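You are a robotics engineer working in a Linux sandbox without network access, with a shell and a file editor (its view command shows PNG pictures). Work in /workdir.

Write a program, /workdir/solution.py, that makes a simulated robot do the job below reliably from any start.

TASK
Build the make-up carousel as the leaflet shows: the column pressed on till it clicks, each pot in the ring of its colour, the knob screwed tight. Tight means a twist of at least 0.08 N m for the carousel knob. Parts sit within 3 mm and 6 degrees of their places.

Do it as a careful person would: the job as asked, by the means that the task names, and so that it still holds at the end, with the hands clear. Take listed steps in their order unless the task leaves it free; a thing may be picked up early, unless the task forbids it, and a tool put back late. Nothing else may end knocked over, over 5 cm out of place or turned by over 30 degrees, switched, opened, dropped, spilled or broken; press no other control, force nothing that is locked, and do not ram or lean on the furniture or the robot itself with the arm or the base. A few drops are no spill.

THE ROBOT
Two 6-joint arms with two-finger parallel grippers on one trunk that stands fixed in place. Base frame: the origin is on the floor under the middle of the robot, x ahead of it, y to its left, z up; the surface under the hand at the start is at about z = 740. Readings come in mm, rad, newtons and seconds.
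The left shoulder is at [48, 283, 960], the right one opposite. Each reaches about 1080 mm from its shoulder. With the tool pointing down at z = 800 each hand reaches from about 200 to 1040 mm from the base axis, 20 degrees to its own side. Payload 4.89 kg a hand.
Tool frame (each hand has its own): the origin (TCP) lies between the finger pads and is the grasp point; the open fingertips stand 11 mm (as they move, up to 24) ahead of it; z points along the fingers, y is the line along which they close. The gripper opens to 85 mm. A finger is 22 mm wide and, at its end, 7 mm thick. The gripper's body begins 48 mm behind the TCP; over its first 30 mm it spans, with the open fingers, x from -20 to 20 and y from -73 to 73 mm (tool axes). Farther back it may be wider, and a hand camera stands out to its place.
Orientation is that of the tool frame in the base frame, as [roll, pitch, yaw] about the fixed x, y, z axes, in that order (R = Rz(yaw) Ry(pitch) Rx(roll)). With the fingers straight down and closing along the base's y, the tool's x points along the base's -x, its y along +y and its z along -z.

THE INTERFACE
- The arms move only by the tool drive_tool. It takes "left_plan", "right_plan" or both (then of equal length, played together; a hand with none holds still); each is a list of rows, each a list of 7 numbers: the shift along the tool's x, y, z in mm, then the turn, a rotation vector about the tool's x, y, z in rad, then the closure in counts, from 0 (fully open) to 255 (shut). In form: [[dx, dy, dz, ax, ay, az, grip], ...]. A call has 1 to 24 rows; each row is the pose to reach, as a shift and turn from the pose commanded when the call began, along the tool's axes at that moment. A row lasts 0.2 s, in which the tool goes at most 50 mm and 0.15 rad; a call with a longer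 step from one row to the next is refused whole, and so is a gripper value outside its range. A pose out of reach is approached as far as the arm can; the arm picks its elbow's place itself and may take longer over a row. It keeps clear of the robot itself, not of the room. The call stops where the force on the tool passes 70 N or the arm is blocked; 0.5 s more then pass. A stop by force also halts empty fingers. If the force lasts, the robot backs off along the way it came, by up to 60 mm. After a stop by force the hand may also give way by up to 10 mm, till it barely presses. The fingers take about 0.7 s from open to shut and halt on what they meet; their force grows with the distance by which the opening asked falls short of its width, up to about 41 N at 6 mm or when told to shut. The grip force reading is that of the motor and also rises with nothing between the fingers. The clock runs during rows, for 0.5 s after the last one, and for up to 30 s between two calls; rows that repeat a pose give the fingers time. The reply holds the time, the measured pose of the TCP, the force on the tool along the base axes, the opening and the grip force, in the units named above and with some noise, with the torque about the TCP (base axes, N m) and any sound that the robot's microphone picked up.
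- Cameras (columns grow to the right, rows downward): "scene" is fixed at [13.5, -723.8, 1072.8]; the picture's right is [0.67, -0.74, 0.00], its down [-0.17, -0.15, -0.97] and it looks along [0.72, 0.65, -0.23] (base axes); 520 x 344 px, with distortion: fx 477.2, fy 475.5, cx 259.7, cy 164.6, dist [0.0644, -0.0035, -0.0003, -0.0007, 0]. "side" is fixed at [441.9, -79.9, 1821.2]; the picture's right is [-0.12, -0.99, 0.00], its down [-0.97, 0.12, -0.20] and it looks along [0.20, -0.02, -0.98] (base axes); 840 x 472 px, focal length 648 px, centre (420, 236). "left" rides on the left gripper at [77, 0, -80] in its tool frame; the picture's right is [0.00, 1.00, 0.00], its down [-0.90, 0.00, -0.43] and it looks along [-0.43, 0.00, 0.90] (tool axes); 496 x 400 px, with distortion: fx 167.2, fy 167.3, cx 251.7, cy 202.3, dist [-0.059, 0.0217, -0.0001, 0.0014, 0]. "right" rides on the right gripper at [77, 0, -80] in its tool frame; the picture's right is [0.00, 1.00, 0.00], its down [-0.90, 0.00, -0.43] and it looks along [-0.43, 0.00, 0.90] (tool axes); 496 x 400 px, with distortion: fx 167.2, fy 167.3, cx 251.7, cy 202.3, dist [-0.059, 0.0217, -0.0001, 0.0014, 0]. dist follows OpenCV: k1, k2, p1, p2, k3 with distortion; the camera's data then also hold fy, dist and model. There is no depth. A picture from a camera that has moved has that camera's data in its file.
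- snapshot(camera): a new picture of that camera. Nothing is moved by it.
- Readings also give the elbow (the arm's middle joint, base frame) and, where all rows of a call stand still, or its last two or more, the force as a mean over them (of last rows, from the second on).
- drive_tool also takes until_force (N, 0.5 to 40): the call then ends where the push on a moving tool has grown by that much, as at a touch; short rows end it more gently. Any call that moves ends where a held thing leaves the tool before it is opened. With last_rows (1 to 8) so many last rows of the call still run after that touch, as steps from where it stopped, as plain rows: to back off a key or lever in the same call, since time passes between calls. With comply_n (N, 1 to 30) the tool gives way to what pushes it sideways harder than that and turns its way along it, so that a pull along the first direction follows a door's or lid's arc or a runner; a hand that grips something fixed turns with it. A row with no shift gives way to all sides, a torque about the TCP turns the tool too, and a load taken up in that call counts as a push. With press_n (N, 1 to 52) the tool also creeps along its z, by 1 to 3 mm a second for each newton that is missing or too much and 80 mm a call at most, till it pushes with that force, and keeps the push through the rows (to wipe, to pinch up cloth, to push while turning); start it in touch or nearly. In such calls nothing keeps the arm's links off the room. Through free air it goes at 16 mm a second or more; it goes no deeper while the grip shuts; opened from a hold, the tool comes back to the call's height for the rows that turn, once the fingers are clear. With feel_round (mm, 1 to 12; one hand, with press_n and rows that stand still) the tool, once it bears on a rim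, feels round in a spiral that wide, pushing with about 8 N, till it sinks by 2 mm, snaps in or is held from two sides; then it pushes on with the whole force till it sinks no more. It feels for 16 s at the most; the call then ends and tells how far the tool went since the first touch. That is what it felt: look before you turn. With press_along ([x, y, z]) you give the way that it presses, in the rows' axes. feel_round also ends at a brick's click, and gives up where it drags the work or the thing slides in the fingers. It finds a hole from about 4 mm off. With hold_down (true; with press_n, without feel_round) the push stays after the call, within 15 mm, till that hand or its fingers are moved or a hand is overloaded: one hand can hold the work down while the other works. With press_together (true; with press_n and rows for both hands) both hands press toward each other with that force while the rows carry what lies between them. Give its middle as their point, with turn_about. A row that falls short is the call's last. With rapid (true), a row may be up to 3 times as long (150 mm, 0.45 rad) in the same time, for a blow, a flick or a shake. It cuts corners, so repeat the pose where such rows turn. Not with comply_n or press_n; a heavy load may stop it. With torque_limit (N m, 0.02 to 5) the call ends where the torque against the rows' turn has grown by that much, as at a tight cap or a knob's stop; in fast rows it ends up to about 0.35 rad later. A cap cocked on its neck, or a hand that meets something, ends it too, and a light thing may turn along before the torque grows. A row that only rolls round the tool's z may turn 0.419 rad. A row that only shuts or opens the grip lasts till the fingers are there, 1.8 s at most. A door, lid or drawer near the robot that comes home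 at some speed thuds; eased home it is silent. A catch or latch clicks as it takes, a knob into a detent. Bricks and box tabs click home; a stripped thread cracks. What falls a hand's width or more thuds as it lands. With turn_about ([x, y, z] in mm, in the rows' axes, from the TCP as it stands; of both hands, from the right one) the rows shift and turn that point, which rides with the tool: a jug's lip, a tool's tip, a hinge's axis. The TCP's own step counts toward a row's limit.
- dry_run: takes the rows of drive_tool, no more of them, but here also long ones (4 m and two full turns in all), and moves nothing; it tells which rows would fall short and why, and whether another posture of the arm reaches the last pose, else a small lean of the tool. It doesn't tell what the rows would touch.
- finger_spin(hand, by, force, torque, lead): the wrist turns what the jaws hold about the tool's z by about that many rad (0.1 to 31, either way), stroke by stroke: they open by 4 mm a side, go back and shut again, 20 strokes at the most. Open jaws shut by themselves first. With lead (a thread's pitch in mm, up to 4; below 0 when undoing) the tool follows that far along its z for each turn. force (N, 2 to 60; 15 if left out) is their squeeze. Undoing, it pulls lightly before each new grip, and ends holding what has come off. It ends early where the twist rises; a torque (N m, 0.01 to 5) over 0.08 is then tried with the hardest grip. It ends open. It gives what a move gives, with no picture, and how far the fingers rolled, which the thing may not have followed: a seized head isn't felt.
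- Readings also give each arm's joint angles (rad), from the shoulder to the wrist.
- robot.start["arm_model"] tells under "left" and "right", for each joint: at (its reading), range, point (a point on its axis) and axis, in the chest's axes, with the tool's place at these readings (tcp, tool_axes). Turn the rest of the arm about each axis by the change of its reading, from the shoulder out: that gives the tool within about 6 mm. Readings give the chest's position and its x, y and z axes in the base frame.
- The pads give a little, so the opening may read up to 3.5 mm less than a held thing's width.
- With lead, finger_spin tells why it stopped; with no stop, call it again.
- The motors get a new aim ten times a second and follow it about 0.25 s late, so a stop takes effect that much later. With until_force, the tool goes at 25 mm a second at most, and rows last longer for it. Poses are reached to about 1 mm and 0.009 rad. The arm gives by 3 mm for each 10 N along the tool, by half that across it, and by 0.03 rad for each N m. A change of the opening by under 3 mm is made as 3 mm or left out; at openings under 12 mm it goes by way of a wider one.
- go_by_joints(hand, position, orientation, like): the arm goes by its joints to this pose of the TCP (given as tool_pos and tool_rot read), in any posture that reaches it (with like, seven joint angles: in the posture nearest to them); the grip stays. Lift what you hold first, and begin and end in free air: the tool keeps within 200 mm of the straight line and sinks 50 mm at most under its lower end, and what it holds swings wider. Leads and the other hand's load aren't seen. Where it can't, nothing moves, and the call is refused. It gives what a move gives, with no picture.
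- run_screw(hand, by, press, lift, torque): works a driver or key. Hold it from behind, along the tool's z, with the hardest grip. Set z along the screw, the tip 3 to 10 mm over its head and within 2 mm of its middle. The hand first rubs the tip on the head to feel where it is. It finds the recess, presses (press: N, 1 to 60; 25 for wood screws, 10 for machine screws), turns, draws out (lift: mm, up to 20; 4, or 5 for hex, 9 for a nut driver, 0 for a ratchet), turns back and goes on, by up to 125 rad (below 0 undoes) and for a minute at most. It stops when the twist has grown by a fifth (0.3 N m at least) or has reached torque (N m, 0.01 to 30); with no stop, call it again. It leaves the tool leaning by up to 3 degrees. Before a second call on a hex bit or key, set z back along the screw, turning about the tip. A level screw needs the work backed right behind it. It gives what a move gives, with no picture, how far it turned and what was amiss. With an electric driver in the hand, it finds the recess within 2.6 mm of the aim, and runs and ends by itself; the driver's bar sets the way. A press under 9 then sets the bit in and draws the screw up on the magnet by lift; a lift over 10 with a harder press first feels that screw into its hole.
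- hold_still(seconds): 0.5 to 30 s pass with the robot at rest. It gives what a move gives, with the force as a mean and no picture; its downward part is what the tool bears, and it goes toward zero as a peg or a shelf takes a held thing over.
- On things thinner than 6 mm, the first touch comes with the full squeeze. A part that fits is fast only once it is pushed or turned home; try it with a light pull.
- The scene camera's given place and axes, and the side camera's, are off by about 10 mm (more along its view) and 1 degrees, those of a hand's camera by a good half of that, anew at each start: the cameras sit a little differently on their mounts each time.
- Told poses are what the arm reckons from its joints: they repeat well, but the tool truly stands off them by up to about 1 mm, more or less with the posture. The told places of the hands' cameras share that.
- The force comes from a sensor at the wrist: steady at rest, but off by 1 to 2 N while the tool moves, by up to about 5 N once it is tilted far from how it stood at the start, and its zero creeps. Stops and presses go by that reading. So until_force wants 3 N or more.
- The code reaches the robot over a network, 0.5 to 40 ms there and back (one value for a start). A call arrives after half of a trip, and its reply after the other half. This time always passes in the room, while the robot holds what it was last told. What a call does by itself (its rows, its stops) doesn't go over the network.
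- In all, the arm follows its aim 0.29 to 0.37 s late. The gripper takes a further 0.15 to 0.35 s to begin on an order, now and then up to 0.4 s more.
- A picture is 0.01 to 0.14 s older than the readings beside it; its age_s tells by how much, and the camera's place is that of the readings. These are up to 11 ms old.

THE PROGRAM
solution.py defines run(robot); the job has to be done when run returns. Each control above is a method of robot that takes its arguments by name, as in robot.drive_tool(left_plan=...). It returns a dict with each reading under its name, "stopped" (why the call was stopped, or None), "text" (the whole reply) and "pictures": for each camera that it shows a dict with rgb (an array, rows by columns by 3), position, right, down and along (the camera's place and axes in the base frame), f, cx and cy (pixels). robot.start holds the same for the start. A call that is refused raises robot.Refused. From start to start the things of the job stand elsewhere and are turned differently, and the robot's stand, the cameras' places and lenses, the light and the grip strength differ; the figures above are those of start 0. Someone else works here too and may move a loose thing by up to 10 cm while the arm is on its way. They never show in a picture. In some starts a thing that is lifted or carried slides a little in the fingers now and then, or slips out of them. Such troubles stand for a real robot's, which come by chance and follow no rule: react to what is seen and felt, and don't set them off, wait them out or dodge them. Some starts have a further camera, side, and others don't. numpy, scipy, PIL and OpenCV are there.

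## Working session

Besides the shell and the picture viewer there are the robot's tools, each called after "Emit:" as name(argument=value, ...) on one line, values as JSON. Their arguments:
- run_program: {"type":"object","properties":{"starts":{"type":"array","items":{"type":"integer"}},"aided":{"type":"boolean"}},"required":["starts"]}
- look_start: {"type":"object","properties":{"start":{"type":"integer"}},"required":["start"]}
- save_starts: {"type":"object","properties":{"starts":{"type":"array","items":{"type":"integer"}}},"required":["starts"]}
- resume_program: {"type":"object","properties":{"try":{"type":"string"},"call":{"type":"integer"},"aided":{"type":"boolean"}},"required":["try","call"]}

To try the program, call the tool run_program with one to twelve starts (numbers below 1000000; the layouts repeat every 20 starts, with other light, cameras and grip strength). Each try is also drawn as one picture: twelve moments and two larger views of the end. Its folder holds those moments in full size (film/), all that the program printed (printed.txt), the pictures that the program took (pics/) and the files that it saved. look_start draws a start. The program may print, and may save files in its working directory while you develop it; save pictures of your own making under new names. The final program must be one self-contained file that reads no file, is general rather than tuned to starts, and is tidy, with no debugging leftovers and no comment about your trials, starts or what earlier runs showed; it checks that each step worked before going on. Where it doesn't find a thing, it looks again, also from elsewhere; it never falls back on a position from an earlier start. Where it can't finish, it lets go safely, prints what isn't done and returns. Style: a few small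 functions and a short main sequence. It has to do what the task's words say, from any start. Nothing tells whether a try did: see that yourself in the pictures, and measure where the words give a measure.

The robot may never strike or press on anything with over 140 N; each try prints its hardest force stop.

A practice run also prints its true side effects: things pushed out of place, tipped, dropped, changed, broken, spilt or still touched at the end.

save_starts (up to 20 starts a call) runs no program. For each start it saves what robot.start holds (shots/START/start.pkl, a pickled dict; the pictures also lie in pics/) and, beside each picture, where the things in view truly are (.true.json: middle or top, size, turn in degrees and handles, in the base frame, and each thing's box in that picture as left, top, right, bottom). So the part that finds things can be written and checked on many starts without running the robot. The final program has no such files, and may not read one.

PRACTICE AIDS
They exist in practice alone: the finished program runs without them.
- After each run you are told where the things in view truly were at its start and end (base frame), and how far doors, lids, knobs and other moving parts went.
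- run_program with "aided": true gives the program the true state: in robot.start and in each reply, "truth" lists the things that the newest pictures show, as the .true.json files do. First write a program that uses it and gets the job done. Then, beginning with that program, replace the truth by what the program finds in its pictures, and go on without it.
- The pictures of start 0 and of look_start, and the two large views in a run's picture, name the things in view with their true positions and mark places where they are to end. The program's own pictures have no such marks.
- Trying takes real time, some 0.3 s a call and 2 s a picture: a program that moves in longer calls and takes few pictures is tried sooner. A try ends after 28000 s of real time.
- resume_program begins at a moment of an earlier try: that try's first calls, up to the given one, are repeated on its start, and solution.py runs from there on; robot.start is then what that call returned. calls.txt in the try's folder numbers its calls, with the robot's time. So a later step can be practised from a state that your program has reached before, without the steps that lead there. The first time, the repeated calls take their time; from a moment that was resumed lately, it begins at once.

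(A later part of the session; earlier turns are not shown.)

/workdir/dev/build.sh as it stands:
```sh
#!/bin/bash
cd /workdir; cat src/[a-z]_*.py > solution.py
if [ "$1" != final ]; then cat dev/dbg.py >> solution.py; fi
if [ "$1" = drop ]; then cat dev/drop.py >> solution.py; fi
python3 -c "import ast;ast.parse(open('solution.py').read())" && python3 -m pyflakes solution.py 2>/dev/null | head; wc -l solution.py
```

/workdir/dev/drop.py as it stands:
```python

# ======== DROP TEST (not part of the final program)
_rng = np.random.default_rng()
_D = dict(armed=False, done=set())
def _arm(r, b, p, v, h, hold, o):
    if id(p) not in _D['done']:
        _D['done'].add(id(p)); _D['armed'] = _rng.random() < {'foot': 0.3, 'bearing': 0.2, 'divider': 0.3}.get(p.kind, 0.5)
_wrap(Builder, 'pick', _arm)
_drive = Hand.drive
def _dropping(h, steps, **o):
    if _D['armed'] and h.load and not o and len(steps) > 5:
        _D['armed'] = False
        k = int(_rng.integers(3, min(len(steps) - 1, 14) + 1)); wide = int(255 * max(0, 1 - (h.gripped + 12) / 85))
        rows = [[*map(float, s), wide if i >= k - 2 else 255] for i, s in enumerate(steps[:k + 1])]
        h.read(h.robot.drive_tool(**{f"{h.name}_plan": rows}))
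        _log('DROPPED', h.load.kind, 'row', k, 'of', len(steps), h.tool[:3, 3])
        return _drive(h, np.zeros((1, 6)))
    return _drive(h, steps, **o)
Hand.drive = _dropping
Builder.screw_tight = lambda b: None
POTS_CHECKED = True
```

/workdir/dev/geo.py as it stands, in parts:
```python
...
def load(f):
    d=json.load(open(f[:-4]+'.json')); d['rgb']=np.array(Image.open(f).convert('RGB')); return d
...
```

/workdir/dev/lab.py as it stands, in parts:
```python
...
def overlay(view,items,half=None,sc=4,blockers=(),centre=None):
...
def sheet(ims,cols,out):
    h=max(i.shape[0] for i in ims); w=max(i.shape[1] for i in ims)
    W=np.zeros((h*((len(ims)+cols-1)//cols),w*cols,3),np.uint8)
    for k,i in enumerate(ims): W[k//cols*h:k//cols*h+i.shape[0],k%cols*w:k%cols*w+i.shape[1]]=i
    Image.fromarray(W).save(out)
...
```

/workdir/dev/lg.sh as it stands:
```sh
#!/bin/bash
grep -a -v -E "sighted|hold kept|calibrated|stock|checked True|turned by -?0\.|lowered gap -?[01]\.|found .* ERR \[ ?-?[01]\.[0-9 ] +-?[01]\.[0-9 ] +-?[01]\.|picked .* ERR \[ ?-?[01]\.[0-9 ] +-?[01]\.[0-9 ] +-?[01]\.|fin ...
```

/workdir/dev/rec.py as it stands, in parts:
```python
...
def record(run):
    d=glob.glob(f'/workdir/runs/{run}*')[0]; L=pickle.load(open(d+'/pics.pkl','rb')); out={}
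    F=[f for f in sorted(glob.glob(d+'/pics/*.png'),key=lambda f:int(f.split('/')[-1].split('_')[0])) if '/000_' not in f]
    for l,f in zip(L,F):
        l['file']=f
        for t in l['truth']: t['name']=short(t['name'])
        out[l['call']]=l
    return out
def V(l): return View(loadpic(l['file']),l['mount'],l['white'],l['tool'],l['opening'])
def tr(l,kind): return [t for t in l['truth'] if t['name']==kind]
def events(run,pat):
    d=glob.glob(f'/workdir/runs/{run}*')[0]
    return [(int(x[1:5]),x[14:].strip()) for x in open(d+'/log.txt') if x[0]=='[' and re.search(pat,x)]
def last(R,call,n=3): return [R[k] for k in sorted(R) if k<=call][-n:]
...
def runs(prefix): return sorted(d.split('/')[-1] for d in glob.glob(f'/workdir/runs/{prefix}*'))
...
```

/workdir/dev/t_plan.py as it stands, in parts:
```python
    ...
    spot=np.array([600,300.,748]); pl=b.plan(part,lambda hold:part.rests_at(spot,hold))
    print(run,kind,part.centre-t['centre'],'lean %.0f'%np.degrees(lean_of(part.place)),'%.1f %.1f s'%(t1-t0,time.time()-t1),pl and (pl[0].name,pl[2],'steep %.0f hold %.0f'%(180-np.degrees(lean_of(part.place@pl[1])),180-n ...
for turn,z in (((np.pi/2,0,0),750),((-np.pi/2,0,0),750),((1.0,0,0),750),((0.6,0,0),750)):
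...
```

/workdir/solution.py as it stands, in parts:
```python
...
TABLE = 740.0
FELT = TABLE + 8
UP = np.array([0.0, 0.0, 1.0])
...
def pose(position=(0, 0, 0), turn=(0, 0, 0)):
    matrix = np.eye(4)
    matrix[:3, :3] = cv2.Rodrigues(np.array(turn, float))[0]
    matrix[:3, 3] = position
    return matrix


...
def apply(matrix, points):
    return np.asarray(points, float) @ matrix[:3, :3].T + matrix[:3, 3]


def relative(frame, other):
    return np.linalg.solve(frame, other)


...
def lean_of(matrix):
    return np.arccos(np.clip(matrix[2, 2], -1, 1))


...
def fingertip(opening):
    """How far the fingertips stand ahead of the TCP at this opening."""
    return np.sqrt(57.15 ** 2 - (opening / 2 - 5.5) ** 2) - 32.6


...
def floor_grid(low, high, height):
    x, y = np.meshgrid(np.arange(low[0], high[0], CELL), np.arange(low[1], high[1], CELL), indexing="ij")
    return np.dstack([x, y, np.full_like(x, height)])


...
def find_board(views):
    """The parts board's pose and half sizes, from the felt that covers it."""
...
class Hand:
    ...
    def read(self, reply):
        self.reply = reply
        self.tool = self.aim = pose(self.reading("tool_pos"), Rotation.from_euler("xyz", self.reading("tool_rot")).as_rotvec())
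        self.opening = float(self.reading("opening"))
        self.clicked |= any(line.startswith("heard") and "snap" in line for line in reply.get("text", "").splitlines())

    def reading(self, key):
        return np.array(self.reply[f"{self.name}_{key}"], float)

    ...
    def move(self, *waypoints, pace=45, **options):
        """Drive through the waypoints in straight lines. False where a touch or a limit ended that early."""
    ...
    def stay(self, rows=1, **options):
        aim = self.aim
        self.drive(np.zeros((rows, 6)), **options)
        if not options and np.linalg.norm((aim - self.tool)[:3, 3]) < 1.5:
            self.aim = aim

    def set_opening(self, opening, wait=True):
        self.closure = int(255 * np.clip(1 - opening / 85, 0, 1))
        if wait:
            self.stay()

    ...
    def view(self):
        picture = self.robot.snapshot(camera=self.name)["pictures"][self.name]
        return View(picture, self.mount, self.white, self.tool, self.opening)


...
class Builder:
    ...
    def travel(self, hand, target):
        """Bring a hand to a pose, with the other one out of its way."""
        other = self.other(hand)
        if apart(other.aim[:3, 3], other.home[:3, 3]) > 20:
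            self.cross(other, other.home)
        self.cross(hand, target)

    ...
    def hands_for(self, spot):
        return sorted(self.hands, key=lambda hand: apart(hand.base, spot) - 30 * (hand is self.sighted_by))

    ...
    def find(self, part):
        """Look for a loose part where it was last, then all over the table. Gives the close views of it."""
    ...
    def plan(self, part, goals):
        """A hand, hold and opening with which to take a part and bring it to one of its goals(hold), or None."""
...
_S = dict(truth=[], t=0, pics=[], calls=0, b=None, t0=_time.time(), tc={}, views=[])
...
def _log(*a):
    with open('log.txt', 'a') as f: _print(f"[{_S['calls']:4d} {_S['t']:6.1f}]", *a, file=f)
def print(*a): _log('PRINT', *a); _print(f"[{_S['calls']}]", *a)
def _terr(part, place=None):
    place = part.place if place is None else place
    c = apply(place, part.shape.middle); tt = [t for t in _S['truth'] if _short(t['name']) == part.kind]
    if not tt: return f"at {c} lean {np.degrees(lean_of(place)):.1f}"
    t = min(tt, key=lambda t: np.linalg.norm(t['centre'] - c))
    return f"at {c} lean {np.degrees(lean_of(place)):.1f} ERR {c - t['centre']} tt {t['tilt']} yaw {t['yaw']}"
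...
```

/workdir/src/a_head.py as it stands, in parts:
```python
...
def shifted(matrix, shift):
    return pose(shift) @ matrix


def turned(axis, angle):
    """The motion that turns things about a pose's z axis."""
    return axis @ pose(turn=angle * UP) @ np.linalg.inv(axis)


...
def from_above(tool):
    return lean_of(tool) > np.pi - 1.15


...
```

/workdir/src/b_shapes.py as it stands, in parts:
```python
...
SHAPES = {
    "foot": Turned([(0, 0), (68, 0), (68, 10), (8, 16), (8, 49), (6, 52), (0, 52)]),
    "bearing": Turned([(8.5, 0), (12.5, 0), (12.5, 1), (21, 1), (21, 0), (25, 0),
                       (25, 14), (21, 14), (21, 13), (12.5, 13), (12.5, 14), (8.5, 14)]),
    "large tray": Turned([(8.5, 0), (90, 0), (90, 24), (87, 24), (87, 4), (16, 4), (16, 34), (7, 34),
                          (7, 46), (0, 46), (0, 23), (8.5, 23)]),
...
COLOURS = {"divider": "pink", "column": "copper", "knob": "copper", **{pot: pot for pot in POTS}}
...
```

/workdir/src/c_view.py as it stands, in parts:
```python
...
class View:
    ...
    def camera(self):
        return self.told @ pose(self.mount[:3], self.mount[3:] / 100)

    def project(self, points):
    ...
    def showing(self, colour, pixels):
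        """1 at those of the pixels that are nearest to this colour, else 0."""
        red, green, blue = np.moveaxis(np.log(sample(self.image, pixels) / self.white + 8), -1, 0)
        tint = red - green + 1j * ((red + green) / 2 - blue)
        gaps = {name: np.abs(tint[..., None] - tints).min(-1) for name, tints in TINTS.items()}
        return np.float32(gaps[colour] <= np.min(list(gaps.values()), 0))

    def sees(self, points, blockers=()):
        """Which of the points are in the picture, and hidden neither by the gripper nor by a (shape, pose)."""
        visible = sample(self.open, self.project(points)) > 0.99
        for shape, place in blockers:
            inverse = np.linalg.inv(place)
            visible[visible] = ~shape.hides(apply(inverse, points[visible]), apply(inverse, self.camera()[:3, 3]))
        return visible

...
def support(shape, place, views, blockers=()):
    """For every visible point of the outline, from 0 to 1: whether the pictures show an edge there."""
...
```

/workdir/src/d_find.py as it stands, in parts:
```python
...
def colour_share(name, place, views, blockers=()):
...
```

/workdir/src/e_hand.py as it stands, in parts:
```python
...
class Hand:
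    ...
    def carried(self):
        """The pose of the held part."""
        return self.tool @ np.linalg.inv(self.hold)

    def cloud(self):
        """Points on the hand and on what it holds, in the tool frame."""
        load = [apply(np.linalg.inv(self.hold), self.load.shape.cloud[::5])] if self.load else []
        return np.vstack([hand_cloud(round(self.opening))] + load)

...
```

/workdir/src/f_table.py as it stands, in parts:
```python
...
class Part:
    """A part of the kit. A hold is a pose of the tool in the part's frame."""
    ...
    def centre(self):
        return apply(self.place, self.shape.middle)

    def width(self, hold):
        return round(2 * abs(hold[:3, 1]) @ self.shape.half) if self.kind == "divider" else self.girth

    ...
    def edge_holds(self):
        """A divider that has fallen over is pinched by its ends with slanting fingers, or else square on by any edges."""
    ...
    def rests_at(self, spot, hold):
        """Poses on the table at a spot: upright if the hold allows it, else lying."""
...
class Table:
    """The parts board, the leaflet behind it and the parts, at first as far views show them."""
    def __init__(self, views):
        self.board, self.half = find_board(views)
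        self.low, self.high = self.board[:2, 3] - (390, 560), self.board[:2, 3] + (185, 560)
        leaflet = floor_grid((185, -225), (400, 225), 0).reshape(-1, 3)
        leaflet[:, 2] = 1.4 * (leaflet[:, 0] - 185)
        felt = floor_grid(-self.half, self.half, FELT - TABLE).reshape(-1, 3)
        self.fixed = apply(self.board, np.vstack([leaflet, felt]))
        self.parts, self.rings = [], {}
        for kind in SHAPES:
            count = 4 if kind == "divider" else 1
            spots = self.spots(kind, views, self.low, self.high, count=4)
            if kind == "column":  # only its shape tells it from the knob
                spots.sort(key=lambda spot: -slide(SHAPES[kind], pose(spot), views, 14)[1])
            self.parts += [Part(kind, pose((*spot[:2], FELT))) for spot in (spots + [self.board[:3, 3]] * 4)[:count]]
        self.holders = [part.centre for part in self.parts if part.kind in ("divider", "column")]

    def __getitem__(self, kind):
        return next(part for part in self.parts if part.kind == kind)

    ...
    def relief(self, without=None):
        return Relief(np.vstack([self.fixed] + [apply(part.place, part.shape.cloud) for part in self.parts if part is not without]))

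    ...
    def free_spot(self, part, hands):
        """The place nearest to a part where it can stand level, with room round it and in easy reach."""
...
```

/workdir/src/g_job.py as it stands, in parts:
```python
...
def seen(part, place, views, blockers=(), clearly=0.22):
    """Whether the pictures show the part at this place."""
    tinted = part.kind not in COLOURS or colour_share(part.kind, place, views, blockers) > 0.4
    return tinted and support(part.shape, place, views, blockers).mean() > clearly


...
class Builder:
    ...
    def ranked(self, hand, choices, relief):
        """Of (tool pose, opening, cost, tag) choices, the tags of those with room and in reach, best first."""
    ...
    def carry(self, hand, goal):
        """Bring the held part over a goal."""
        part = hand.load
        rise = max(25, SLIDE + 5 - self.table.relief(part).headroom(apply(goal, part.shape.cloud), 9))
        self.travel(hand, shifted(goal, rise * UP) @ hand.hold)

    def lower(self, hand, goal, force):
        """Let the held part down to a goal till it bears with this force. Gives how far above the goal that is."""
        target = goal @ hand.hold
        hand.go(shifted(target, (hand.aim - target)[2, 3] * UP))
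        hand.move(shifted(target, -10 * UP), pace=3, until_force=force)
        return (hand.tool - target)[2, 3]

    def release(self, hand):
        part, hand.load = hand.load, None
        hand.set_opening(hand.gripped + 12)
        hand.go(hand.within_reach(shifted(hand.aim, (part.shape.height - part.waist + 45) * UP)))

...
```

```bash
cd /workdir; cat > dev/mkresume.py <<'EOF'
# usage: mkresume.py run call script.py  -> solution.py that rebuilds the Builder's state at that call and runs the script's go(b)
import sys,pickle,base64,glob,subprocess,numpy as np
run,call,script=sys.argv[1],int(sys.argv[2]),sys.argv[3]
L=pickle.load(open(glob.glob(f'/workdir/runs/{run}*')[0]+'/pics.pkl','rb'))
after=[l for l in L if l['call']>call] or L[-1:]
l=after[0] if len(sys.argv)<5 else [l for l in L if l['call']<=call][-1]
st=dict(parts=[(k,p.tolist(),f) for k,p,f in l['parts']],fallen=l['fallen'],board=[np.array(x).tolist() for x in l['board']],rings={k:float(v) for k,v in l['rings'].items()},
        cams={h:[[x for x in L if x['hand']==h][-1][k].tolist() for k in ('mount','white')] for h in ('left','right')},
        model=pickle.load(open('/workdir/shots/0/start.pkl','rb'))['arm_model'])
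subprocess.run(['dev/build.sh'],cwd='/workdir')
open('/workdir/solution.py','a').write(f'''
_STATE={st!r}
{open(script).read()}
def _run(robot):
    robot.start=dict(robot.start); robot.start.setdefault('arm_model',_STATE['model'])
    b=Builder(robot); _S['calls']={call}
    for h in b.hands: h.mount[:],h.white[:]=_STATE['cams'][h.name]
    T=b.table=Table.__new__(Table); T.parts=[]; T.rings=_STATE['rings']
    for (k,p,f),fa in zip(_STATE['parts'],_STATE['fallen']):
        q=Part(k,np.array(p)); q.fitted=f; q.fallen=fa; T.parts.append(q)
    T.board,T.half,T.holders=map(np.array,_STATE['board']); T.survey_board()
    go(b)
''')
EOF
python3 - <<'EOF'
import re
p='/workdir/src/f_table.py'; s=open(p).read()
old=s[s.index("        self.board, self.half = find_board(views)"):s.index("        self.parts, self.rings = [], {}")]
new='''        self.board, self.half = find_board(views)
        self.survey_board()
'''
s=s.replace(old,new)
s=s.replace('''    def __getitem__(self, kind):''','''    def survey_board(self):
        self.low, self.high = self.board[:2, 3] - (390, 560), self.board[:2, 3] + (185, 560)
        leaflet = floor_grid((185, -225), (400, 225), 0).reshape(-1, 3)
        leaflet[:, 2] = 1.4 * (leaflet[:, 0] - 185)
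        felt = floor_grid(-self.half, self.half, FELT - TABLE).reshape(-1, 3)
        self.fixed = apply(self.board, np.vstack([leaflet, felt]))

    def __getitem__(self, kind):''')
open(p,'w').write(s)
EOF
cat > dev/x_pinch.py <<'EOF'
def go(b):
    part=[p for p in b.table.parts if p.kind=='divider' and not p.fitted][0]
    views=b.find(part)
    spot=b.table.free_spot(part,b.hands_for(part.centre)[:1])
    hand,hold,opening=b.plan(part,lambda hold: part.rests_at(spot,hold))
    tool=part.place@hold
    print('plan',hand.name,opening,'steep',180-np.degrees(lean_of(tool)),tool[:3,3],part.centre)
    for op in (80,71,66):
        hand.set_opening(op)
        b.travel(hand,tool@pose(-15*UP)); hand.stay(3)
        F0=hand.reading('contact_force')
        hand.move(tool@pose(12*UP),pace=1,until_force=3); hand.stay(3)
        print('touch',op,hand.opening,'along',relative(tool,hand.tool)[:3,3],'model tip adv',fingertip(62)-fingertip(hand.opening),hand.reading('contact_force')-F0)
        hand.go(tool@pose(-15*UP))
    hand.go(tool)
    hand.view()
    for op in (63,60,57,0):
        hand.set_opening(op); hand.stay(3)
        print('close',op,hand.opening,hand.reading('grip_force'),relative(tool,hand.tool)[:3,3],hand.reading('contact_force')-F0)
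        hand.view(); _log(_terr(part))
EOF
python3 dev/mkresume.py 021_start205 224 dev/x_pinch.py
```

```text
1464 solution.py
```

Emit:
resume_program(try="021_start205", call=224, aided=true)

```text
start 205: the program ran to its end; ended at 420 s after 40 calls; force stops 0; side effects: spin divider2 is still touched; picture: runs/022_start205/film.png
truly, at the start (base frame, mm): carousel foot middle [541.0, -79.0, 774.0], turned -22.0 degrees; bearing ring middle [552.0, 89.0, 755.0], turned -89.0 degrees; large carousel tray middle [705.0, 177.0, 771.0], turned -89.0 degrees; tray divider middle [783.0, 15.0, 771.0], turned 1.0 degrees; tray divider middle [784.0, -33.0, 771.0], turned 1.0 degrees; tray divider middle [785.0, -81.0, 771.0], turned 1.0 degrees; tray divider middle [786.0, -129.0, 771.0], turned 1.0 degrees; small carousel tray middle [691.0, -405.0, 773.0], turned -122.0 degrees; teal brush pot middle [523.0, -223.0, 765.0], turned 29.0 degrees; purple brush pot middle [615.0, -252.0, 772.0], turned 38.0 degrees; yellow brush pot middle [504.0, -417.0, 765.0], turned 29.0 degrees; carousel column middle [550.0, 164.0, 817.0], turned -89.0 degrees; carousel knob middle [448.0, 254.0, 755.0], turned 52.0 degrees; carousel parts board middle [670.0, -59.0, 750.0], turned -89.0 degrees
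truly, at the end (base frame, mm): carousel foot middle [576.0, -78.0, 774.0], turned -22.0 degrees; bearing ring middle [576.0, -77.0, 771.0], turned -151.0 degrees; large carousel tray middle [577.0, -77.0, 801.0], turned -89.0 degrees; tray divider middle [575.0, -24.0, 805.0], turned -89.0 degrees; tray divider middle [722.0, -83.0, 750.0], turned -21.0 degrees; tray divider middle [524.0, -79.0, 805.0], turned 2.0 degrees; tray divider middle [630.0, -76.0, 805.0], turned 1.0 degrees; small carousel tray middle [691.0, -405.0, 773.0], turned -122.0 degrees; teal brush pot middle [523.0, -223.0, 765.0], turned 29.0 degrees; purple brush pot middle [615.0, -252.0, 772.0], turned 38.0 degrees; yellow brush pot middle [504.0, -417.0, 765.0], turned 29.0 degrees; carousel column middle [550.0, 164.0, 817.0], turned -89.0 degrees; carousel knob middle [448.0, 254.0, 755.0], turned 52.0 degrees; carousel parts board middle [670.0, -59.0, 750.0], turned -89.0 degrees; carousel leaflet middle [970.0, -60.0, 873.0], turned -90.0 degrees
[230] plan right 64 steep 1.0199121224791838 [722.  -83.  770.5] [721.7 -83.2 749.9]
[236] touch 80 80.3 along [0.4 0.6 9.9] model tip adv 5.697828761228486 [0.  0.1 0.7]
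[243] touch 71 71.2 along [-0.3 -0.   7. ] model tip adv 2.5646119037660284 [0.3 0.3 0.1]
[249] touch 66 66.3 along [0.1 0.4 5.4] model tip adv 1.129603543038968 [0.3 0.6 0.5]
[254] close 63 63.2 0.1 [0.1 0.1 0.3] [0.3 1.  0.2]
[257] close 60 60.3 0.0 [0.1 0.1 0.3] [0.4 0.8 0.3]
[260] close 57 57.2 0.1 [0.1 0.1 0.3] [0.5 0.9 0.2]
[263] close 0 46.0 38.1 [0.1 0.2 0.1] [0.3 0.8 0.3]
```

```bash
cd /workdir; cat > dev/x_pinch.py <<'EOF'
def go(b):
    part=min([p for p in b.table.parts if p.kind=='divider' and not p.fitted],key=lambda p:p.centre[2])
    rng=np.random.default_rng(1)
    for trial in range(36):
        squeeze=(99,6,3)[trial%3]; slanted=trial//3%2
        try:
            views=b.find(part)
            hand=b.hands_for(part.centre)[0]
            ch=[(part.place@h,part.width(h)+18,c+rng.random()*20,h) for h,c in part.edge_holds() if (c==40)==slanted and from_above(part.place@h)]
            hold=next(b.ranked(hand,ch,b.table.relief(part)),None)
            if hold is None: hold=next(b.ranked(hand,[(part.place@h,part.width(h)+18,c,h) for h,c in part.edge_holds() if from_above(part.place@h)],b.table.relief(part)))
            w=part.width(hold); tool=shifted(part.place@hold,np.r_[rng.normal(0,0.5,2),0])
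            hand.set_opening(w+18,wait=False)
            b.travel(hand,tool@pose(-20*UP)); hand.stay()
            hand.move(tool,pace=4,until_force=5); z0=hand.tool[2,3]-tool[2,3]
            hand.set_opening(max(0,w-squeeze)); o=hand.opening; gf=hand.reading('grip_force'); z1=hand.tool[2,3]-tool[2,3]; fz=hand.reading('contact_force')[2]
            hand.move(shifted(tool,25*UP)); o2=hand.opening
            print('sq',squeeze,'w',w,'steep %.0f'%(180-np.degrees(lean_of(tool))),'z %.1f %.1f'%(z0,z1),'fz',fz,'open',o,o2,'grip',gf,hand.reading('grip_force'))
            if abs(o2-w)<2:
                hand.load,hand.hold,hand.gripped=part,hold,o2
                goal=shifted(part.place,(np.array([690,100,0])+np.r_[rng.normal(0,10,2),0]-part.centre)*(1,1,0)); goal=turned(pose(apply(goal,part.shape.middle)),rng.normal(0,0.2))@goal
                b.carry(hand,goal); b.lower(hand,goal,4); part.place=hand.carried(); b.release(hand)
            else:
                hand.set_opening(80); hand.move(shifted(tool,80*UP))
        except Trouble as t: print(t); hand.load=None
EOF
python3 dev/mkresume.py 021_start205 224 dev/x_pinch.py
```

```text
1464 solution.py
```

Emit:
resume_program(try="021_start205", call=224, aided=true)

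```text
start 205: the program ran to its end; ended at 1535 s after 606 calls; force stops 0; side effects: none; picture: runs/023_start205/film.png
truly, at the start (base frame, mm): carousel foot middle [541.0, -79.0, 774.0], turned -22.0 degrees; bearing ring middle [552.0, 89.0, 755.0], turned -89.0 degrees; large carousel tray middle [705.0, 177.0, 771.0], turned -89.0 degrees; tray divider middle [783.0, 15.0, 771.0], turned 1.0 degrees; tray divider middle [784.0, -33.0, 771.0], turned 1.0 degrees; tray divider middle [785.0, -81.0, 771.0], turned 1.0 degrees; tray divider middle [786.0, -129.0, 771.0], turned 1.0 degrees; small carousel tray middle [691.0, -405.0, 773.0], turned -122.0 degrees; teal brush pot middle [523.0, -223.0, 765.0], turned 29.0 degrees; purple brush pot middle [615.0, -252.0, 772.0], turned 38.0 degrees; yellow brush pot middle [504.0, -417.0, 765.0], turned 29.0 degrees; carousel column middle [550.0, 164.0, 817.0], turned -89.0 degrees; carousel knob middle [448.0, 254.0, 755.0], turned 52.0 degrees; carousel parts board middle [670.0, -59.0, 750.0], turned -89.0 degrees
truly, at the end (base frame, mm): carousel foot middle [576.0, -78.0, 774.0], turned -22.0 degrees; bearing ring middle [576.0, -77.0, 771.0], turned -151.0 degrees; large carousel tray middle [577.0, -77.0, 801.0], turned -89.0 degrees; tray divider middle [575.0, -24.0, 805.0], turned -89.0 degrees; tray divider middle [678.0, 110.0, 750.0], turned 22.0 degrees; tray divider middle [524.0, -79.0, 805.0], turned 2.0 degrees; tray divider middle [630.0, -76.0, 805.0], turned 1.0 degrees; small carousel tray middle [691.0, -405.0, 773.0], turned -122.0 degrees; teal brush pot middle [523.0, -223.0, 765.0], turned 29.0 degrees; purple brush pot middle [615.0, -252.0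, 772.0], turned 38.0 degrees; yellow brush pot middle [504.0, -417.0, 765.0], turned 29.0 degrees; carousel column middle [551.0, 164.0, 817.0], turned -89.0 degrees; carousel knob middle [448.0, 254.0, 755.0], turned 52.0 degrees; carousel parts board middle [670.0, -59.0, 750.0], turned -89.0 degrees; carousel leaflet middle [970.0, -60.0, 873.0], turned -90.0 degrees
 sq 3 w 62 steep 0 z -0.2 2.6 fz 6.4 open 61.9 61.9 grip 17.4 17.0
[287] sq 99 w 62 steep 44 z -0.1 0.0 fz 0.1 open 61.9 61.9 grip 38.5 37.9
[304] sq 6 w 62 steep 32 z 0.0 0.3 fz 0.2 open 61.9 61.9 grip 21.9 22.0
[321] sq 3 w 62 steep 43 z 0.5 0.9 fz 2.9 open 61.9 61.9 grip 18.2 17.8
[339] sq 99 w 62 steep 1 z 0.2 0.3 fz -0.4 open 61.9 61.9 grip 37.6 37.5
[357] sq 6 w 62 steep 1 z 0.0 3.0 fz 6.4 open 61.9 61.9 grip 22.3 21.9
[374] sq 3 w 62 steep 1 z 0.1 2.6 fz 5.5 open 61.9 61.9 grip 17.5 17.9
[391] sq 99 w 62 steep 43 z 0.2 0.4 fz 0.4 open 61.9 61.9 grip 37.6 37.0
[409] sq 6 w 62 steep 43 z -0.1 0.1 fz -0.4 open 61.9 61.9 grip 21.9 22.7
[426] sq 3 w 62 steep 43 z 0.2 0.3 fz 0.3 open 61.9 61.9 grip 17.9 17.7
[443] sq 99 w 62 steep 1 z -0.3 -0.0 fz 0.1 open 61.9 61.9 grip 38.0 37.5
[460] sq 6 w 46 steep 0 z -0.3 2.6 fz 5.4 open 40.0 40.0 grip 1.1 0.1
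[473] sq 3 w 46 steep 1 z -0.2 2.7 fz 6.5 open 39.3 43.2 grip 0.8 0.0
[486] sq 99 w 62 steep 32 z -0.0 0.4 fz 0.9 open 61.9 61.9 grip 37.8 37.8
[503] sq 6 w 62 steep 32 z -0.1 0.1 fz 0.2 open 61.9 61.9 grip 22.5 22.3
[520] sq 3 w 62 steep 32 z -0.1 0.1 fz 0.5 open 61.9 61.9 grip 17.9 18.0
[537] sq 99 w 62 steep 0 z 0.5 2.6 fz 2.8 open 61.9 61.9 grip 37.8 37.4
[554] sq 6 w 62 steep 0 z -0.2 2.7 fz 5.2 open 61.9 61.9 grip 22.2 22.2
[571] sq 3 w 62 steep 1 z -0.4 3.3 fz 5.3 open 61.9 61.9 grip 17.3 17.0
[589] sq 99 w 62 steep 32 z 0.1 0.4 fz 0.3 open 61.9 61.9 grip 37.7 37.8
[607] sq 6 w 62 steep 43 z 0.4 0.5 fz -0.1 open 61.9 61.9 grip 22.3 22.1
[625] sq 3 w 62 steep 33 z -0.1 0.1 fz -1.2 open 61.9 61.9 grip 17.7 17.1
[642] sq 99 w 62 steep 0 z 0.1 0.5 fz 0.0 open 61.9 61.9 grip 37.4 37.4
[659] sq 6 w 62 steep 1 z -0.1 2.8 fz 6.0 open 61.9 61.9 grip 22.1 21.9
[676] sq 3 w 62 steep 0 z 0.1 2.6 fz 4.3 open 61.9 61.9 grip 17.1 17.6
[693] sq 99 w 62 steep 32 z 0.0 0.3 fz 0.6 open 61.9 61.9 grip 37.5 37.7
[710] sq 6 w 62 steep 44 z 0.5 0.5 fz 0.1 open 61.9 61.9 grip 22.1 22.2
[727] sq 3 w 62 steep 44 z 0.6 0.8 fz 3.9 open 61.9 61.9 grip 16.8 18.9
[744] sq 99 w 62 steep 1 z -0.1 2.8 fz 4.9 open 61.9 61.9 grip 37.4 37.8
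[745] the divider slipped out of the fingers
[756] sq 6 w 62 steep 1 z 0.0 0.3 fz -0.1 open 61.9 61.9 grip 22.2 21.6
[773] sq 3 w 62 steep 1 z -0.2 2.7 fz 3.7 open 61.9 61.9 grip 17.3 17.2
[790] sq 99 w 62 steep 32 z 0.0 0.3 fz 0.4 open 61.9 61.9 grip 37.3 38.0
[807] sq 6 w 62 steep 55 z 0.1 0.3 fz 0.1 open 61.9 61.9 grip 22.4 22.1
[824] sq 3 w 62 steep 32 z 0.1 0.2 fz 0.3 open 61.9 61.9 grip 17.6 17.8
```

```bash
cd /workdir; cat > dev/t_holder.py <<'EOF'
exec(open('/workdir/dev/rec.py').read())
ims=[]
for run in ('021_start208','021_start211'):
    R=record(run); l0=R[max(R)]; H=np.array(l0['board'][2]); print(H, l0['board'][0][:3,3], l0['board'][1])
    for tgt in (H[:4].mean(0),H[4]):
        c=[l for l in R.values() if l['parts'] and sum(f for k,p,f in l['parts'])>=8]
        l=min(c,key=lambda l: np.linalg.norm(V(l).camera()[:3,3]-tgt-(-40,0,150)) if abs(l['tool'][2,2])>0.9 else 1e9)
        v=V(l); ims.append(overlay(v,[],half=100,sc=2,centre=v.project(np.r_[tgt[:2],755.])))
sheet(ims,4,'/workdir/v.png')
EOF
python3 dev/t_holder.py; dev/lg.sh 021_start207 200 | tail -22; dev/lg.sh 021_start208 200 | grep -a -B4 -A4 "no room" | head -40
```

```text
[[739.55 111.62 771.  ]
 [738.72  63.91 771.  ]
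 [740.   -33.46 771.  ]
 [740.    15.5  771.  ]
 [511.97 266.47 817.  ]] [624.5  40.  740. ] [154.5 354. ]
[[838.19  61.63 771.  ]
 [837.86 -83.23 771.  ]
 [837.86 -34.31 771.  ]
 [837.95  13.93 771.  ]
 [607.07 210.99 817.  ]] [725.   -9.5 740. ] [156.  355.5]
[ 182  330.2]    reply drive_tool ['right hand out of reach, approached as far as the arm can: row 1 (row 1: the arm would meet the other arm; short by 29.0 mm and 0.0 rad)'] [329.5 342.8 992.8]
[ 182  330.2] PRINT Trouble: the right hand was stopped on its way.
[ 182  330.2] ==== fit large tray
[ 183  331.1]    reply drive_tool ['right hand out of reach, approached as far as the arm can: row 1 (row 1: the arm would meet the other arm; short by 29.0 mm and 0.0 rad)'] [329.5 342.8 992.8]
[ 183  331.1] PRINT Trouble: the right hand was stopped on its way.
[ 183  331.1] ==== fit large tray
[ 184  332.0]    reply drive_tool ['right hand out of reach, approached as far as the arm can: row 1 (row 1: the arm would meet the other arm; short by 29.0 mm and 0.0 rad)'] [329.5 342.8 992.9]
[ 184  332.0] PRINT Trouble: the right hand was stopped on its way.
[ 186  334.5]    reply drive_tool ['right hand out of reach, approached as far as the arm can: row 1 (row 1: the arm would meet the other arm; short by 29.0 mm and 0.0 rad)'] [329.5 342.8 992.8]
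[ 186  334.5] PRINT Trouble: the right hand was stopped on its way.
[ 188  337.1]    reply drive_tool ['right hand out of reach, approached as far as the arm can: row 1 (row 1: the arm would meet the other arm; short by 29.0 mm and 0.0 rad)'] [329.5 342.8 992.8]
[ 188  337.1] PRINT Trouble: the right hand was stopped on its way.
[ 190  339.6]    reply drive_tool ['right hand out of reach, approached as far as the arm can: row 1 (row 1: the arm would meet the other arm; short by 29.0 mm and 0.0 rad)'] [329.5 342.8 992.8]
[ 190  339.6] PRINT Trouble: the right hand was stopped on its way.
[ 192  342.1]    reply drive_tool ['right hand out of reach, approached as far as the arm can: row 1 (row 1: the arm would meet the other arm; short by 29.0 mm and 0.0 rad)'] [329.5 342.8 992.9]
[ 192  342.1] PRINT Trouble: the right hand was stopped on its way.
[ 194  344.6]    reply drive_tool ['right hand out of reach, approached as far as the arm can: row 1 (row 1: the arm would meet the other arm; short by 29.0 mm and 0.0 rad)'] [329.5 342.8 992.8]
[ 194  344.6] PRINT Trouble: the right hand was stopped on its way.
[ 196  347.2]    reply drive_tool ['right hand out of reach, approached as far as the arm can: row 1 (row 1: the arm would meet the other arm; short by 29.0 mm and 0.0 rad)'] [329.5 342.8 992.8]
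[ 196  347.2] PRINT Trouble: the right hand was stopped on its way.
[ 196  347.2] PRINT Not done: the knob is not screwed tight. Parts not fitted: large tray, divider, divider, divider, divider, column, small tray, yellow, purple, teal, knob.
[ 196  347.2] END real 559 s cpu 50 {'drive_tool': 428, 'snapshot': 48}
[ 122  195.7] PRINT Trouble: the divider slipped out of the fingers.
[ 123  197.0] ==== fit divider
[ 192  394.4] found divider at [732.4 -33.2 762.3] lean 88.9 ERR [-7.6 -1.2 -8.7] tt 0 yaw 0.0 [0.52, 0.85, 0.44]
[ 192  394.4] move aside divider [ 729.5 -394.   740. ]
[ 192  394.4] PRINT Trouble: there is no room to grip the divider.
[ 192  394.4] ==== fit divider
[ 257  587.9] found divider at [732.7  64.5 762.9] lean 89.5 ERR [-7.3  0.5 -8.1] tt 0 yaw 0.0 [0.55, 0.79, 0.54]
[ 257  587.9] move aside divider [711.5 245.  748. ]
[ 257  587.9] PRINT Trouble: there is no room to grip the divider.
[ 257  587.9] ==== fit divider
[ 269  623.3] ==== fit divider
[ 298  686.2] ==== fit divider
[ 328  734.2] ==== fit divider
```

View /workdir/v.png

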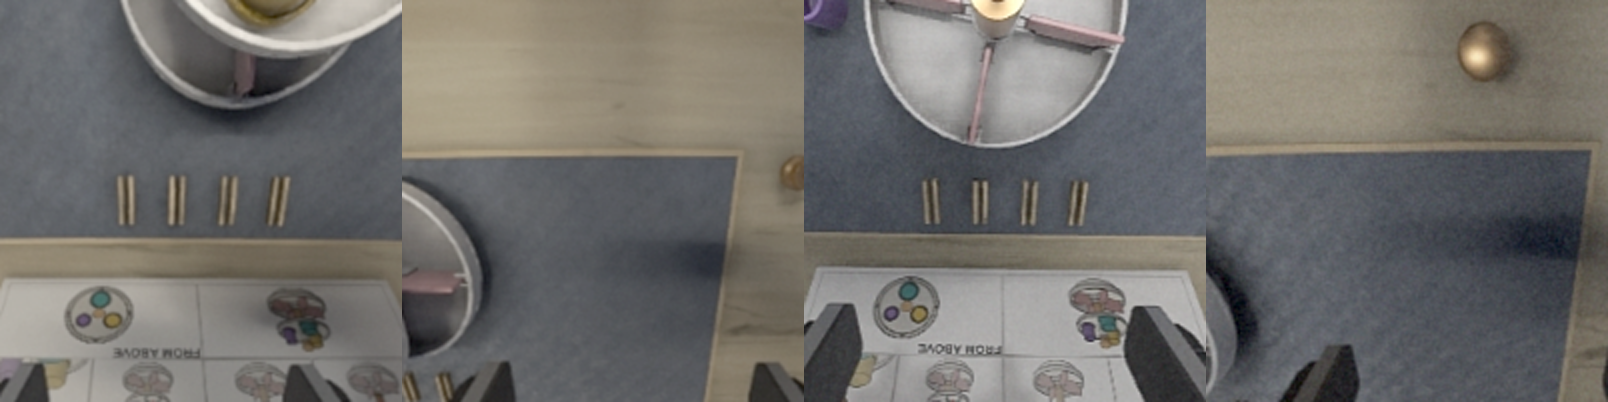

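```bash
cd /workdir; python3 - <<'EOF'
exec(open('/workdir/dev/rec.py').read())
R=record('021_start208'); ims=[]
for call in (128,192,257):
    for l in last(R,call):
        v=V(l); print(l['call'],[(np.round(t['centre']),t['tilt']) for t in tr(l,'divider')])
        ims.append(cv2.resize((255*(v.rgb/255.)**0.7).astype(np.uint8),None,fx=1,fy=1))
sheet(ims,3,'/workdir/v.png')
EOF
grep -a -n "DROPPED divider" runs/021_start208/log.txt
```

```text
117 [(array([740., 112., 771.]), 0), (array([740.,  64., 771.]), 0), (array([740.,  16., 771.]), 0), (array([740., -32., 771.]), 0)]
125 [(array([625.,  58., 805.]), 0), (array([740.,  64., 771.]), 0), (array([740.,  16., 771.]), 0), (array([740., -32., 771.]), 0)]
127 [(array([625.,  58., 805.]), 0), (array([740.,  64., 771.]), 0), (array([740.,  16., 771.]), 0), (array([740., -32., 771.]), 0)]
188 [(array([625.,  58., 805.]), 0), (array([740.,  64., 771.]), 0), (array([740.,  16., 771.]), 0), (array([740., -32., 771.]), 0)]
190 [(array([625.,  58., 805.]), 0), (array([740.,  64., 771.]), 0), (array([740.,  16., 771.]), 0), (array([740., -32., 771.]), 0)]
192 [(array([625.,  58., 805.]), 0), (array([740.,  64., 771.]), 0), (array([740.,  16., 771.]), 0), (array([740., -32., 771.]), 0)]
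253 [(array([625.,  58., 805.]), 0), (array([740.,  64., 771.]), 0), (array([740.,  16., 771.]), 0), (array([740., -32., 771.]), 0)]
255 [(array([625.,  58., 805.]), 0), (array([740.,  64., 771.]), 0), (array([740.,  16., 771.]), 0), (array([740., -32., 771.]), 0)]
257 [(array([625.,  58., 805.]), 0), (array([740.,  64., 771.]), 0), (array([740.,  16., 771.]), 0), (array([740., -32., 771.]), 0)]
23:[ 121  194.3] DROPPED divider row 9 of 11 [626.8  58.2 878.4]
```

View /workdir/v.png

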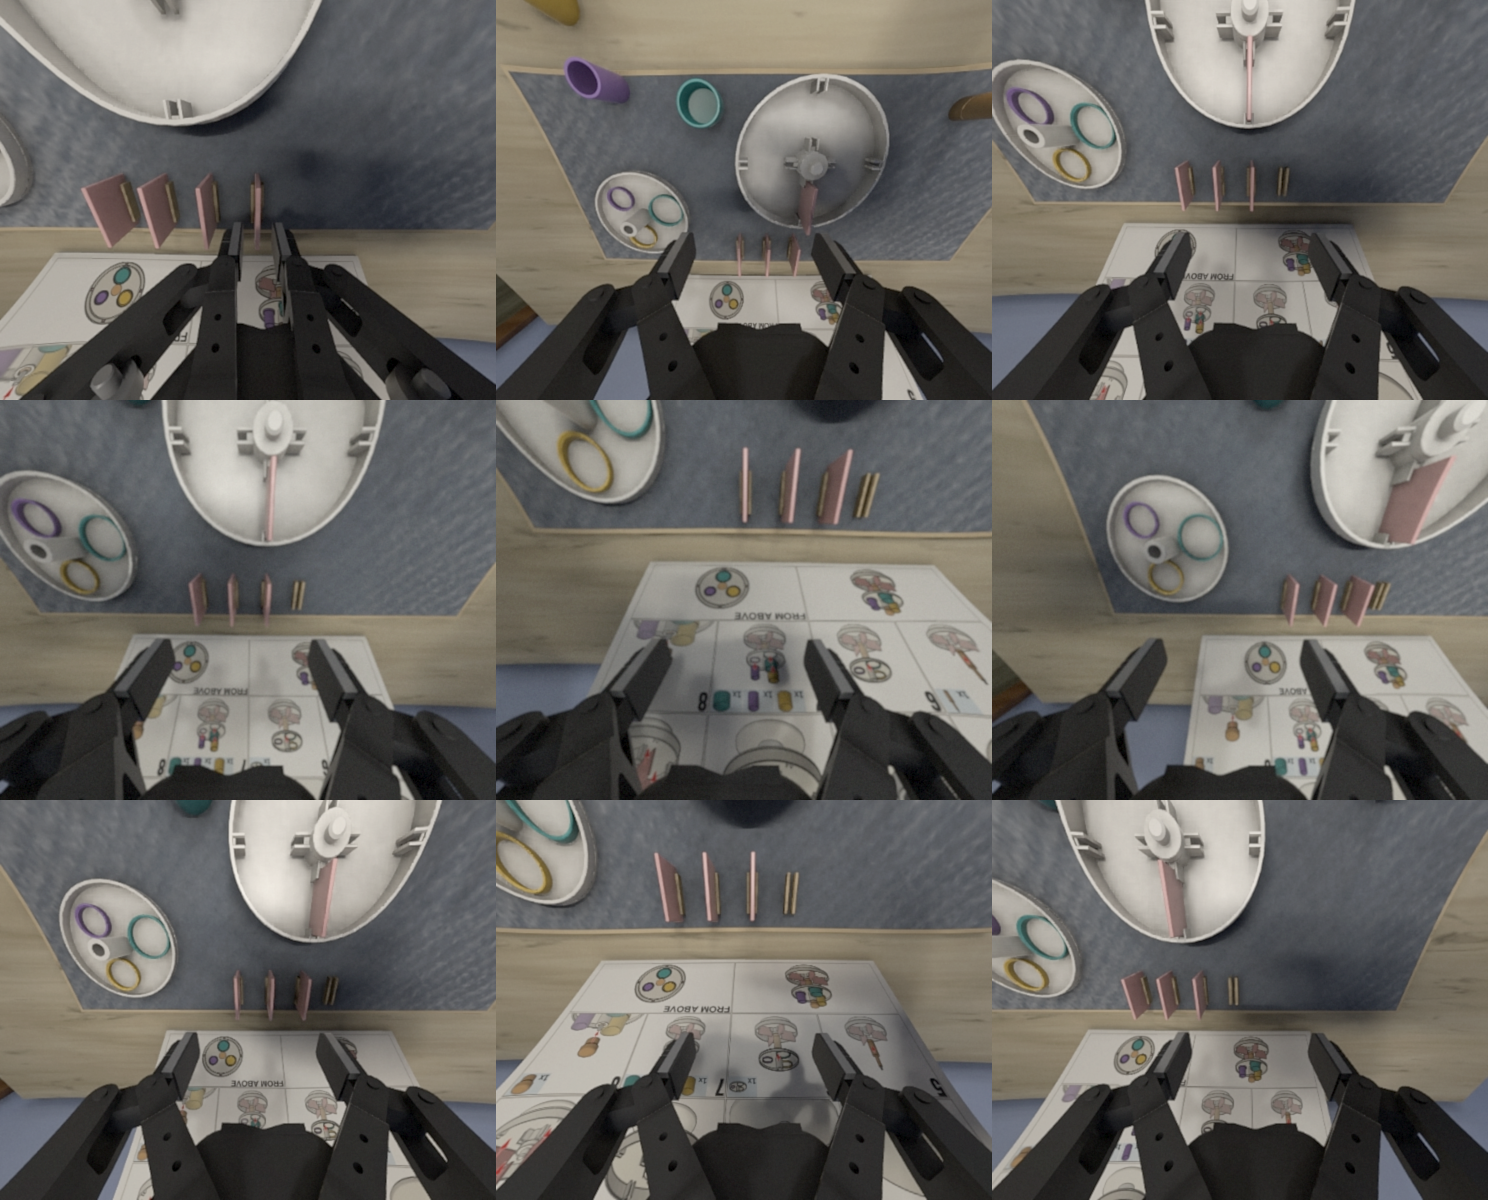

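```bash
cd /workdir; cat > dev/t_seen.py <<'EOF'
exec(open('/workdir/dev/rec.py').read())
def share2(name,place,v,blockers=()):
    shape=SHAPES[name]
    inside=apply(place,shape.middle+0.75*(shape.cloud[::7]-shape.middle))
    inside=inside[v.sees(inside,blockers)]
    return v.showing(COLOURS[name],v.project(inside)).mean() if len(inside) else np.nan
rows=[]
for run in runs('020')+runs('021'):
    R=record(run)
    for call,txt in events(run,'found (divider|column|knob|teal|purple|yellow)'):
        m=re.match(r'found (\w+) at \[(.*?)\] lean (\S+) ERR \[(.*?)\] tt (\S+)',txt)
        if not m: print(run,txt); continue
        kind=m[1]; c=np.array(m[2].split(),float); err=np.linalg.norm(np.array(m[4].split(),float))
        nxt=[k for k in R if k>call]
        if not nxt: continue
        P=[p for k,p,f in R[min(nxt)]['parts'] if k==kind and np.linalg.norm(apply(p,SHAPES[k].middle)-c)<0.5]
        if not P: continue
        views=[V(l) for l in last(R,call)]
        bl=[(SHAPES[k],p) for k,p,f in R[min(nxt)]['parts'] if f]
        rows.append((run,call,kind,float(m[3]),err,colour_share(kind,P[0],views),[share2(kind,P[0],v,bl) for v in views],support(SHAPES[kind],P[0],views).mean(),support(SHAPES[kind],P[0],views,bl).mean()))
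pickle.dump(rows,open('/workdir/dev/data/seen.pkl','wb'))
for kind in ('divider','column','knob','teal','purple','yellow'):
    good=[r for r in rows if r[2]==kind and r[4]<3 and r[3]<3]
    print(kind,len(good),'old share min %.2f'%min(r[5] for r in good),'new mean min %.2f'%min(np.nanmean(r[6]) for r in good),'new min %.2f'%min(np.nanmin(r[6]) for r in good),'support min %.2f'%min(r[7] for r in good))
    for r in rows:
        if r[2]==kind and not(r[4]<3 and r[3]<3): print('   ',r[0][4:],r[1],'lean %.0f err %.1f old %.2f'%r[3:6],np.round(r[6],2),'sup %.2f %.2f'%r[7:9])
EOF
python3 dev/t_seen.py
```

```text
divider 93 old share min 0.74 new mean min 0.86 new min 0.59 support min 0.42
    start141 147 lean 4 err 1.6 old 0.92 [0.92 1.   1.  ] sup 0.57 0.57
    start162 219 lean 4 err 1.9 old 0.91 [0.92 1.   1.  ] sup 0.57 0.57
    start203 211 lean 0 err 10.8 old 0.76 [0.95 0.98 0.92] sup 0.45 0.45
    start203 231 lean 70 err 0.9 old 0.65 [1. 1. 1.] sup 0.78 0.79
    start204 276 lean 3 err 5.9 old 0.79 [1. 1. 1.] sup 0.72 0.72
    start205 224 lean 90 err 0.4 old 0.69 [1. 1. 1.] sup 0.84 0.84
    start205 236 lean 89 err 0.9 old 0.66 [1. 1. 1.] sup 0.86 0.86
    start205 248 lean 90 err 0.8 old 0.71 [1. 1. 1.] sup 0.85 0.85
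    start205 260 lean 89 err 0.4 old 0.66 [1. 1. 1.] sup 0.85 0.85
    start205 279 lean 89 err 1.5 old 0.69 [1. 1. 1.] sup 0.87 0.87
    start205 298 lean 90 err 0.8 old 0.70 [1. 1. 1.] sup 0.87 0.87
    start206 143 lean 90 err 0.6 old 0.95 [1. 1. 1.] sup 0.68 0.68
    start206 149 lean 90 err 0.9 old 0.95 [1. 1. 1.] sup 0.69 0.69
    start206 155 lean 90 err 0.8 old 0.95 [1. 1. 1.] sup 0.67 0.67
    start206 161 lean 90 err 0.9 old 0.95 [1. 1. 1.] sup 0.67 0.67
    start208 192 lean 89 err 11.6 old 0.79 [0.89 1.   0.79] sup 0.59 0.59
    start208 257 lean 90 err 10.9 old 0.78 [0.91 1.   0.79] sup 0.60 0.60
    start209 213 lean 90 err 0.8 old 0.72 [1. 1. 1.] sup 0.80 0.80
    start209 289 lean 2 err 16.2 old 0.43 [nan  0.  0.] sup 0.37 0.48
    start209 295 lean 7 err 17.3 old 0.40 [nan  0.  0.] sup 0.34 0.42
    start209 301 lean 4 err 18.1 old 0.43 [nan  0.  0.] sup 0.34 0.42
    start209 307 lean 6 err 17.8 old 0.42 [nan  0.  0.] sup 0.35 0.43
    start214 237 lean 4 err 1.9 old 0.90 [0.94 1.   1.  ] sup 0.69 0.69
    start217 216 lean 88 err 0.1 old 0.58 [1. 1. 1.] sup 0.80 0.86
    start217 229 lean 88 err 0.5 old 0.56 [0.99 1.   1.  ] sup 0.80 0.85
    start217 242 lean 87 err 0.3 old 0.57 [1. 1. 1.] sup 0.81 0.85
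    start218 221 lean 4 err 1.8 old 0.91 [0.93 1.   1.  ] sup 0.68 0.68
column 22 old share min 0.56 new mean min 0.72 new min 0.54 support min 0.53
    start214 379 lean 0 err 915.4 old 0.43 [0.23 0.71 0.37] sup 0.24 0.24
    start214 423 lean 0 err 915.5 old 0.42 [0.21 0.71 0.39] sup 0.24 0.24
knob 14 old share min 0.66 new mean min 0.77 new min 0.47 support min 0.41
    start193 380 lean 179 err 0.9 old 0.91 [0.86 1.   0.95] sup 0.68 0.68
    start193 397 lean 94 err 0.6 old 0.90 [0.82 0.89 0.98] sup 0.58 0.58
    start203 515 lean 3 err 3.1 old 0.88 [0.86 0.87 0.92] sup 0.44 0.44
    start203 566 lean 165 err 2.1 old 0.64 [0.86 0.9  0.63] sup 0.43 0.50
    start203 572 lean 163 err 1.9 old 0.59 [0.73 0.86 0.57] sup 0.43 0.51
    start203 578 lean 162 err 1.6 old 0.63 [0.87 0.84 0.63] sup 0.45 0.54
    start203 584 lean 162 err 1.9 old 0.62 [0.82 0.93 0.48] sup 0.44 0.52
teal 14 old share min 0.81 new mean min 0.74 new min 0.23 support min 0.66
    start120 362 lean 15 err 1.0 old 0.88 [1.   1.   0.58] sup 0.71 0.71
    start129 386 lean 15 err 0.4 old 0.92 [1.   1.   0.71] sup 0.67 0.67
    start150 352 lean 16 err 0.7 old 0.94 [1.   1.   0.81] sup 0.73 0.73
    start203 464 lean 15 err 1.8 old 1.00 [1. 1. 1.] sup 0.70 0.70
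    start211 543 lean 19 err 1.0 old 1.00 [1. 1. 1.] sup 0.79 0.79
purple 20 old share min 0.92 new mean min 0.90 new min 0.70 support min 0.60
    start141 308 lean 94 err 1.2 old 1.00 [1. 1. 1.] sup 0.63 0.63
    start203 416 lean 90 err 1.4 old 1.00 [1. 1. 1.] sup 0.63 0.63
    start204 439 lean 90 err 1.0 old 1.00 [1. 1. 1.] sup 0.75 0.75
    start208 494 lean 91 err 0.2 old 1.00 [1. 1. 1.] sup 0.70 0.70
yellow 12 old share min 0.73 new mean min 0.65 new min 0.25 support min 0.65
    start120 313 lean 14 err 1.4 old 0.97 [1.   0.92 1.  ] sup 0.69 0.69
    start134 327 lean 17 err 0.2 old 0.88 [1.  1.  0.5] sup 0.85 0.85
    start150 290 lean 15 err 1.3 old 1.00 [1. 1. 1.] sup 0.73 0.73
    start203 372 lean 15 err 1.5 old 0.83 [0.9  1.   0.41] sup 0.74 0.74
```

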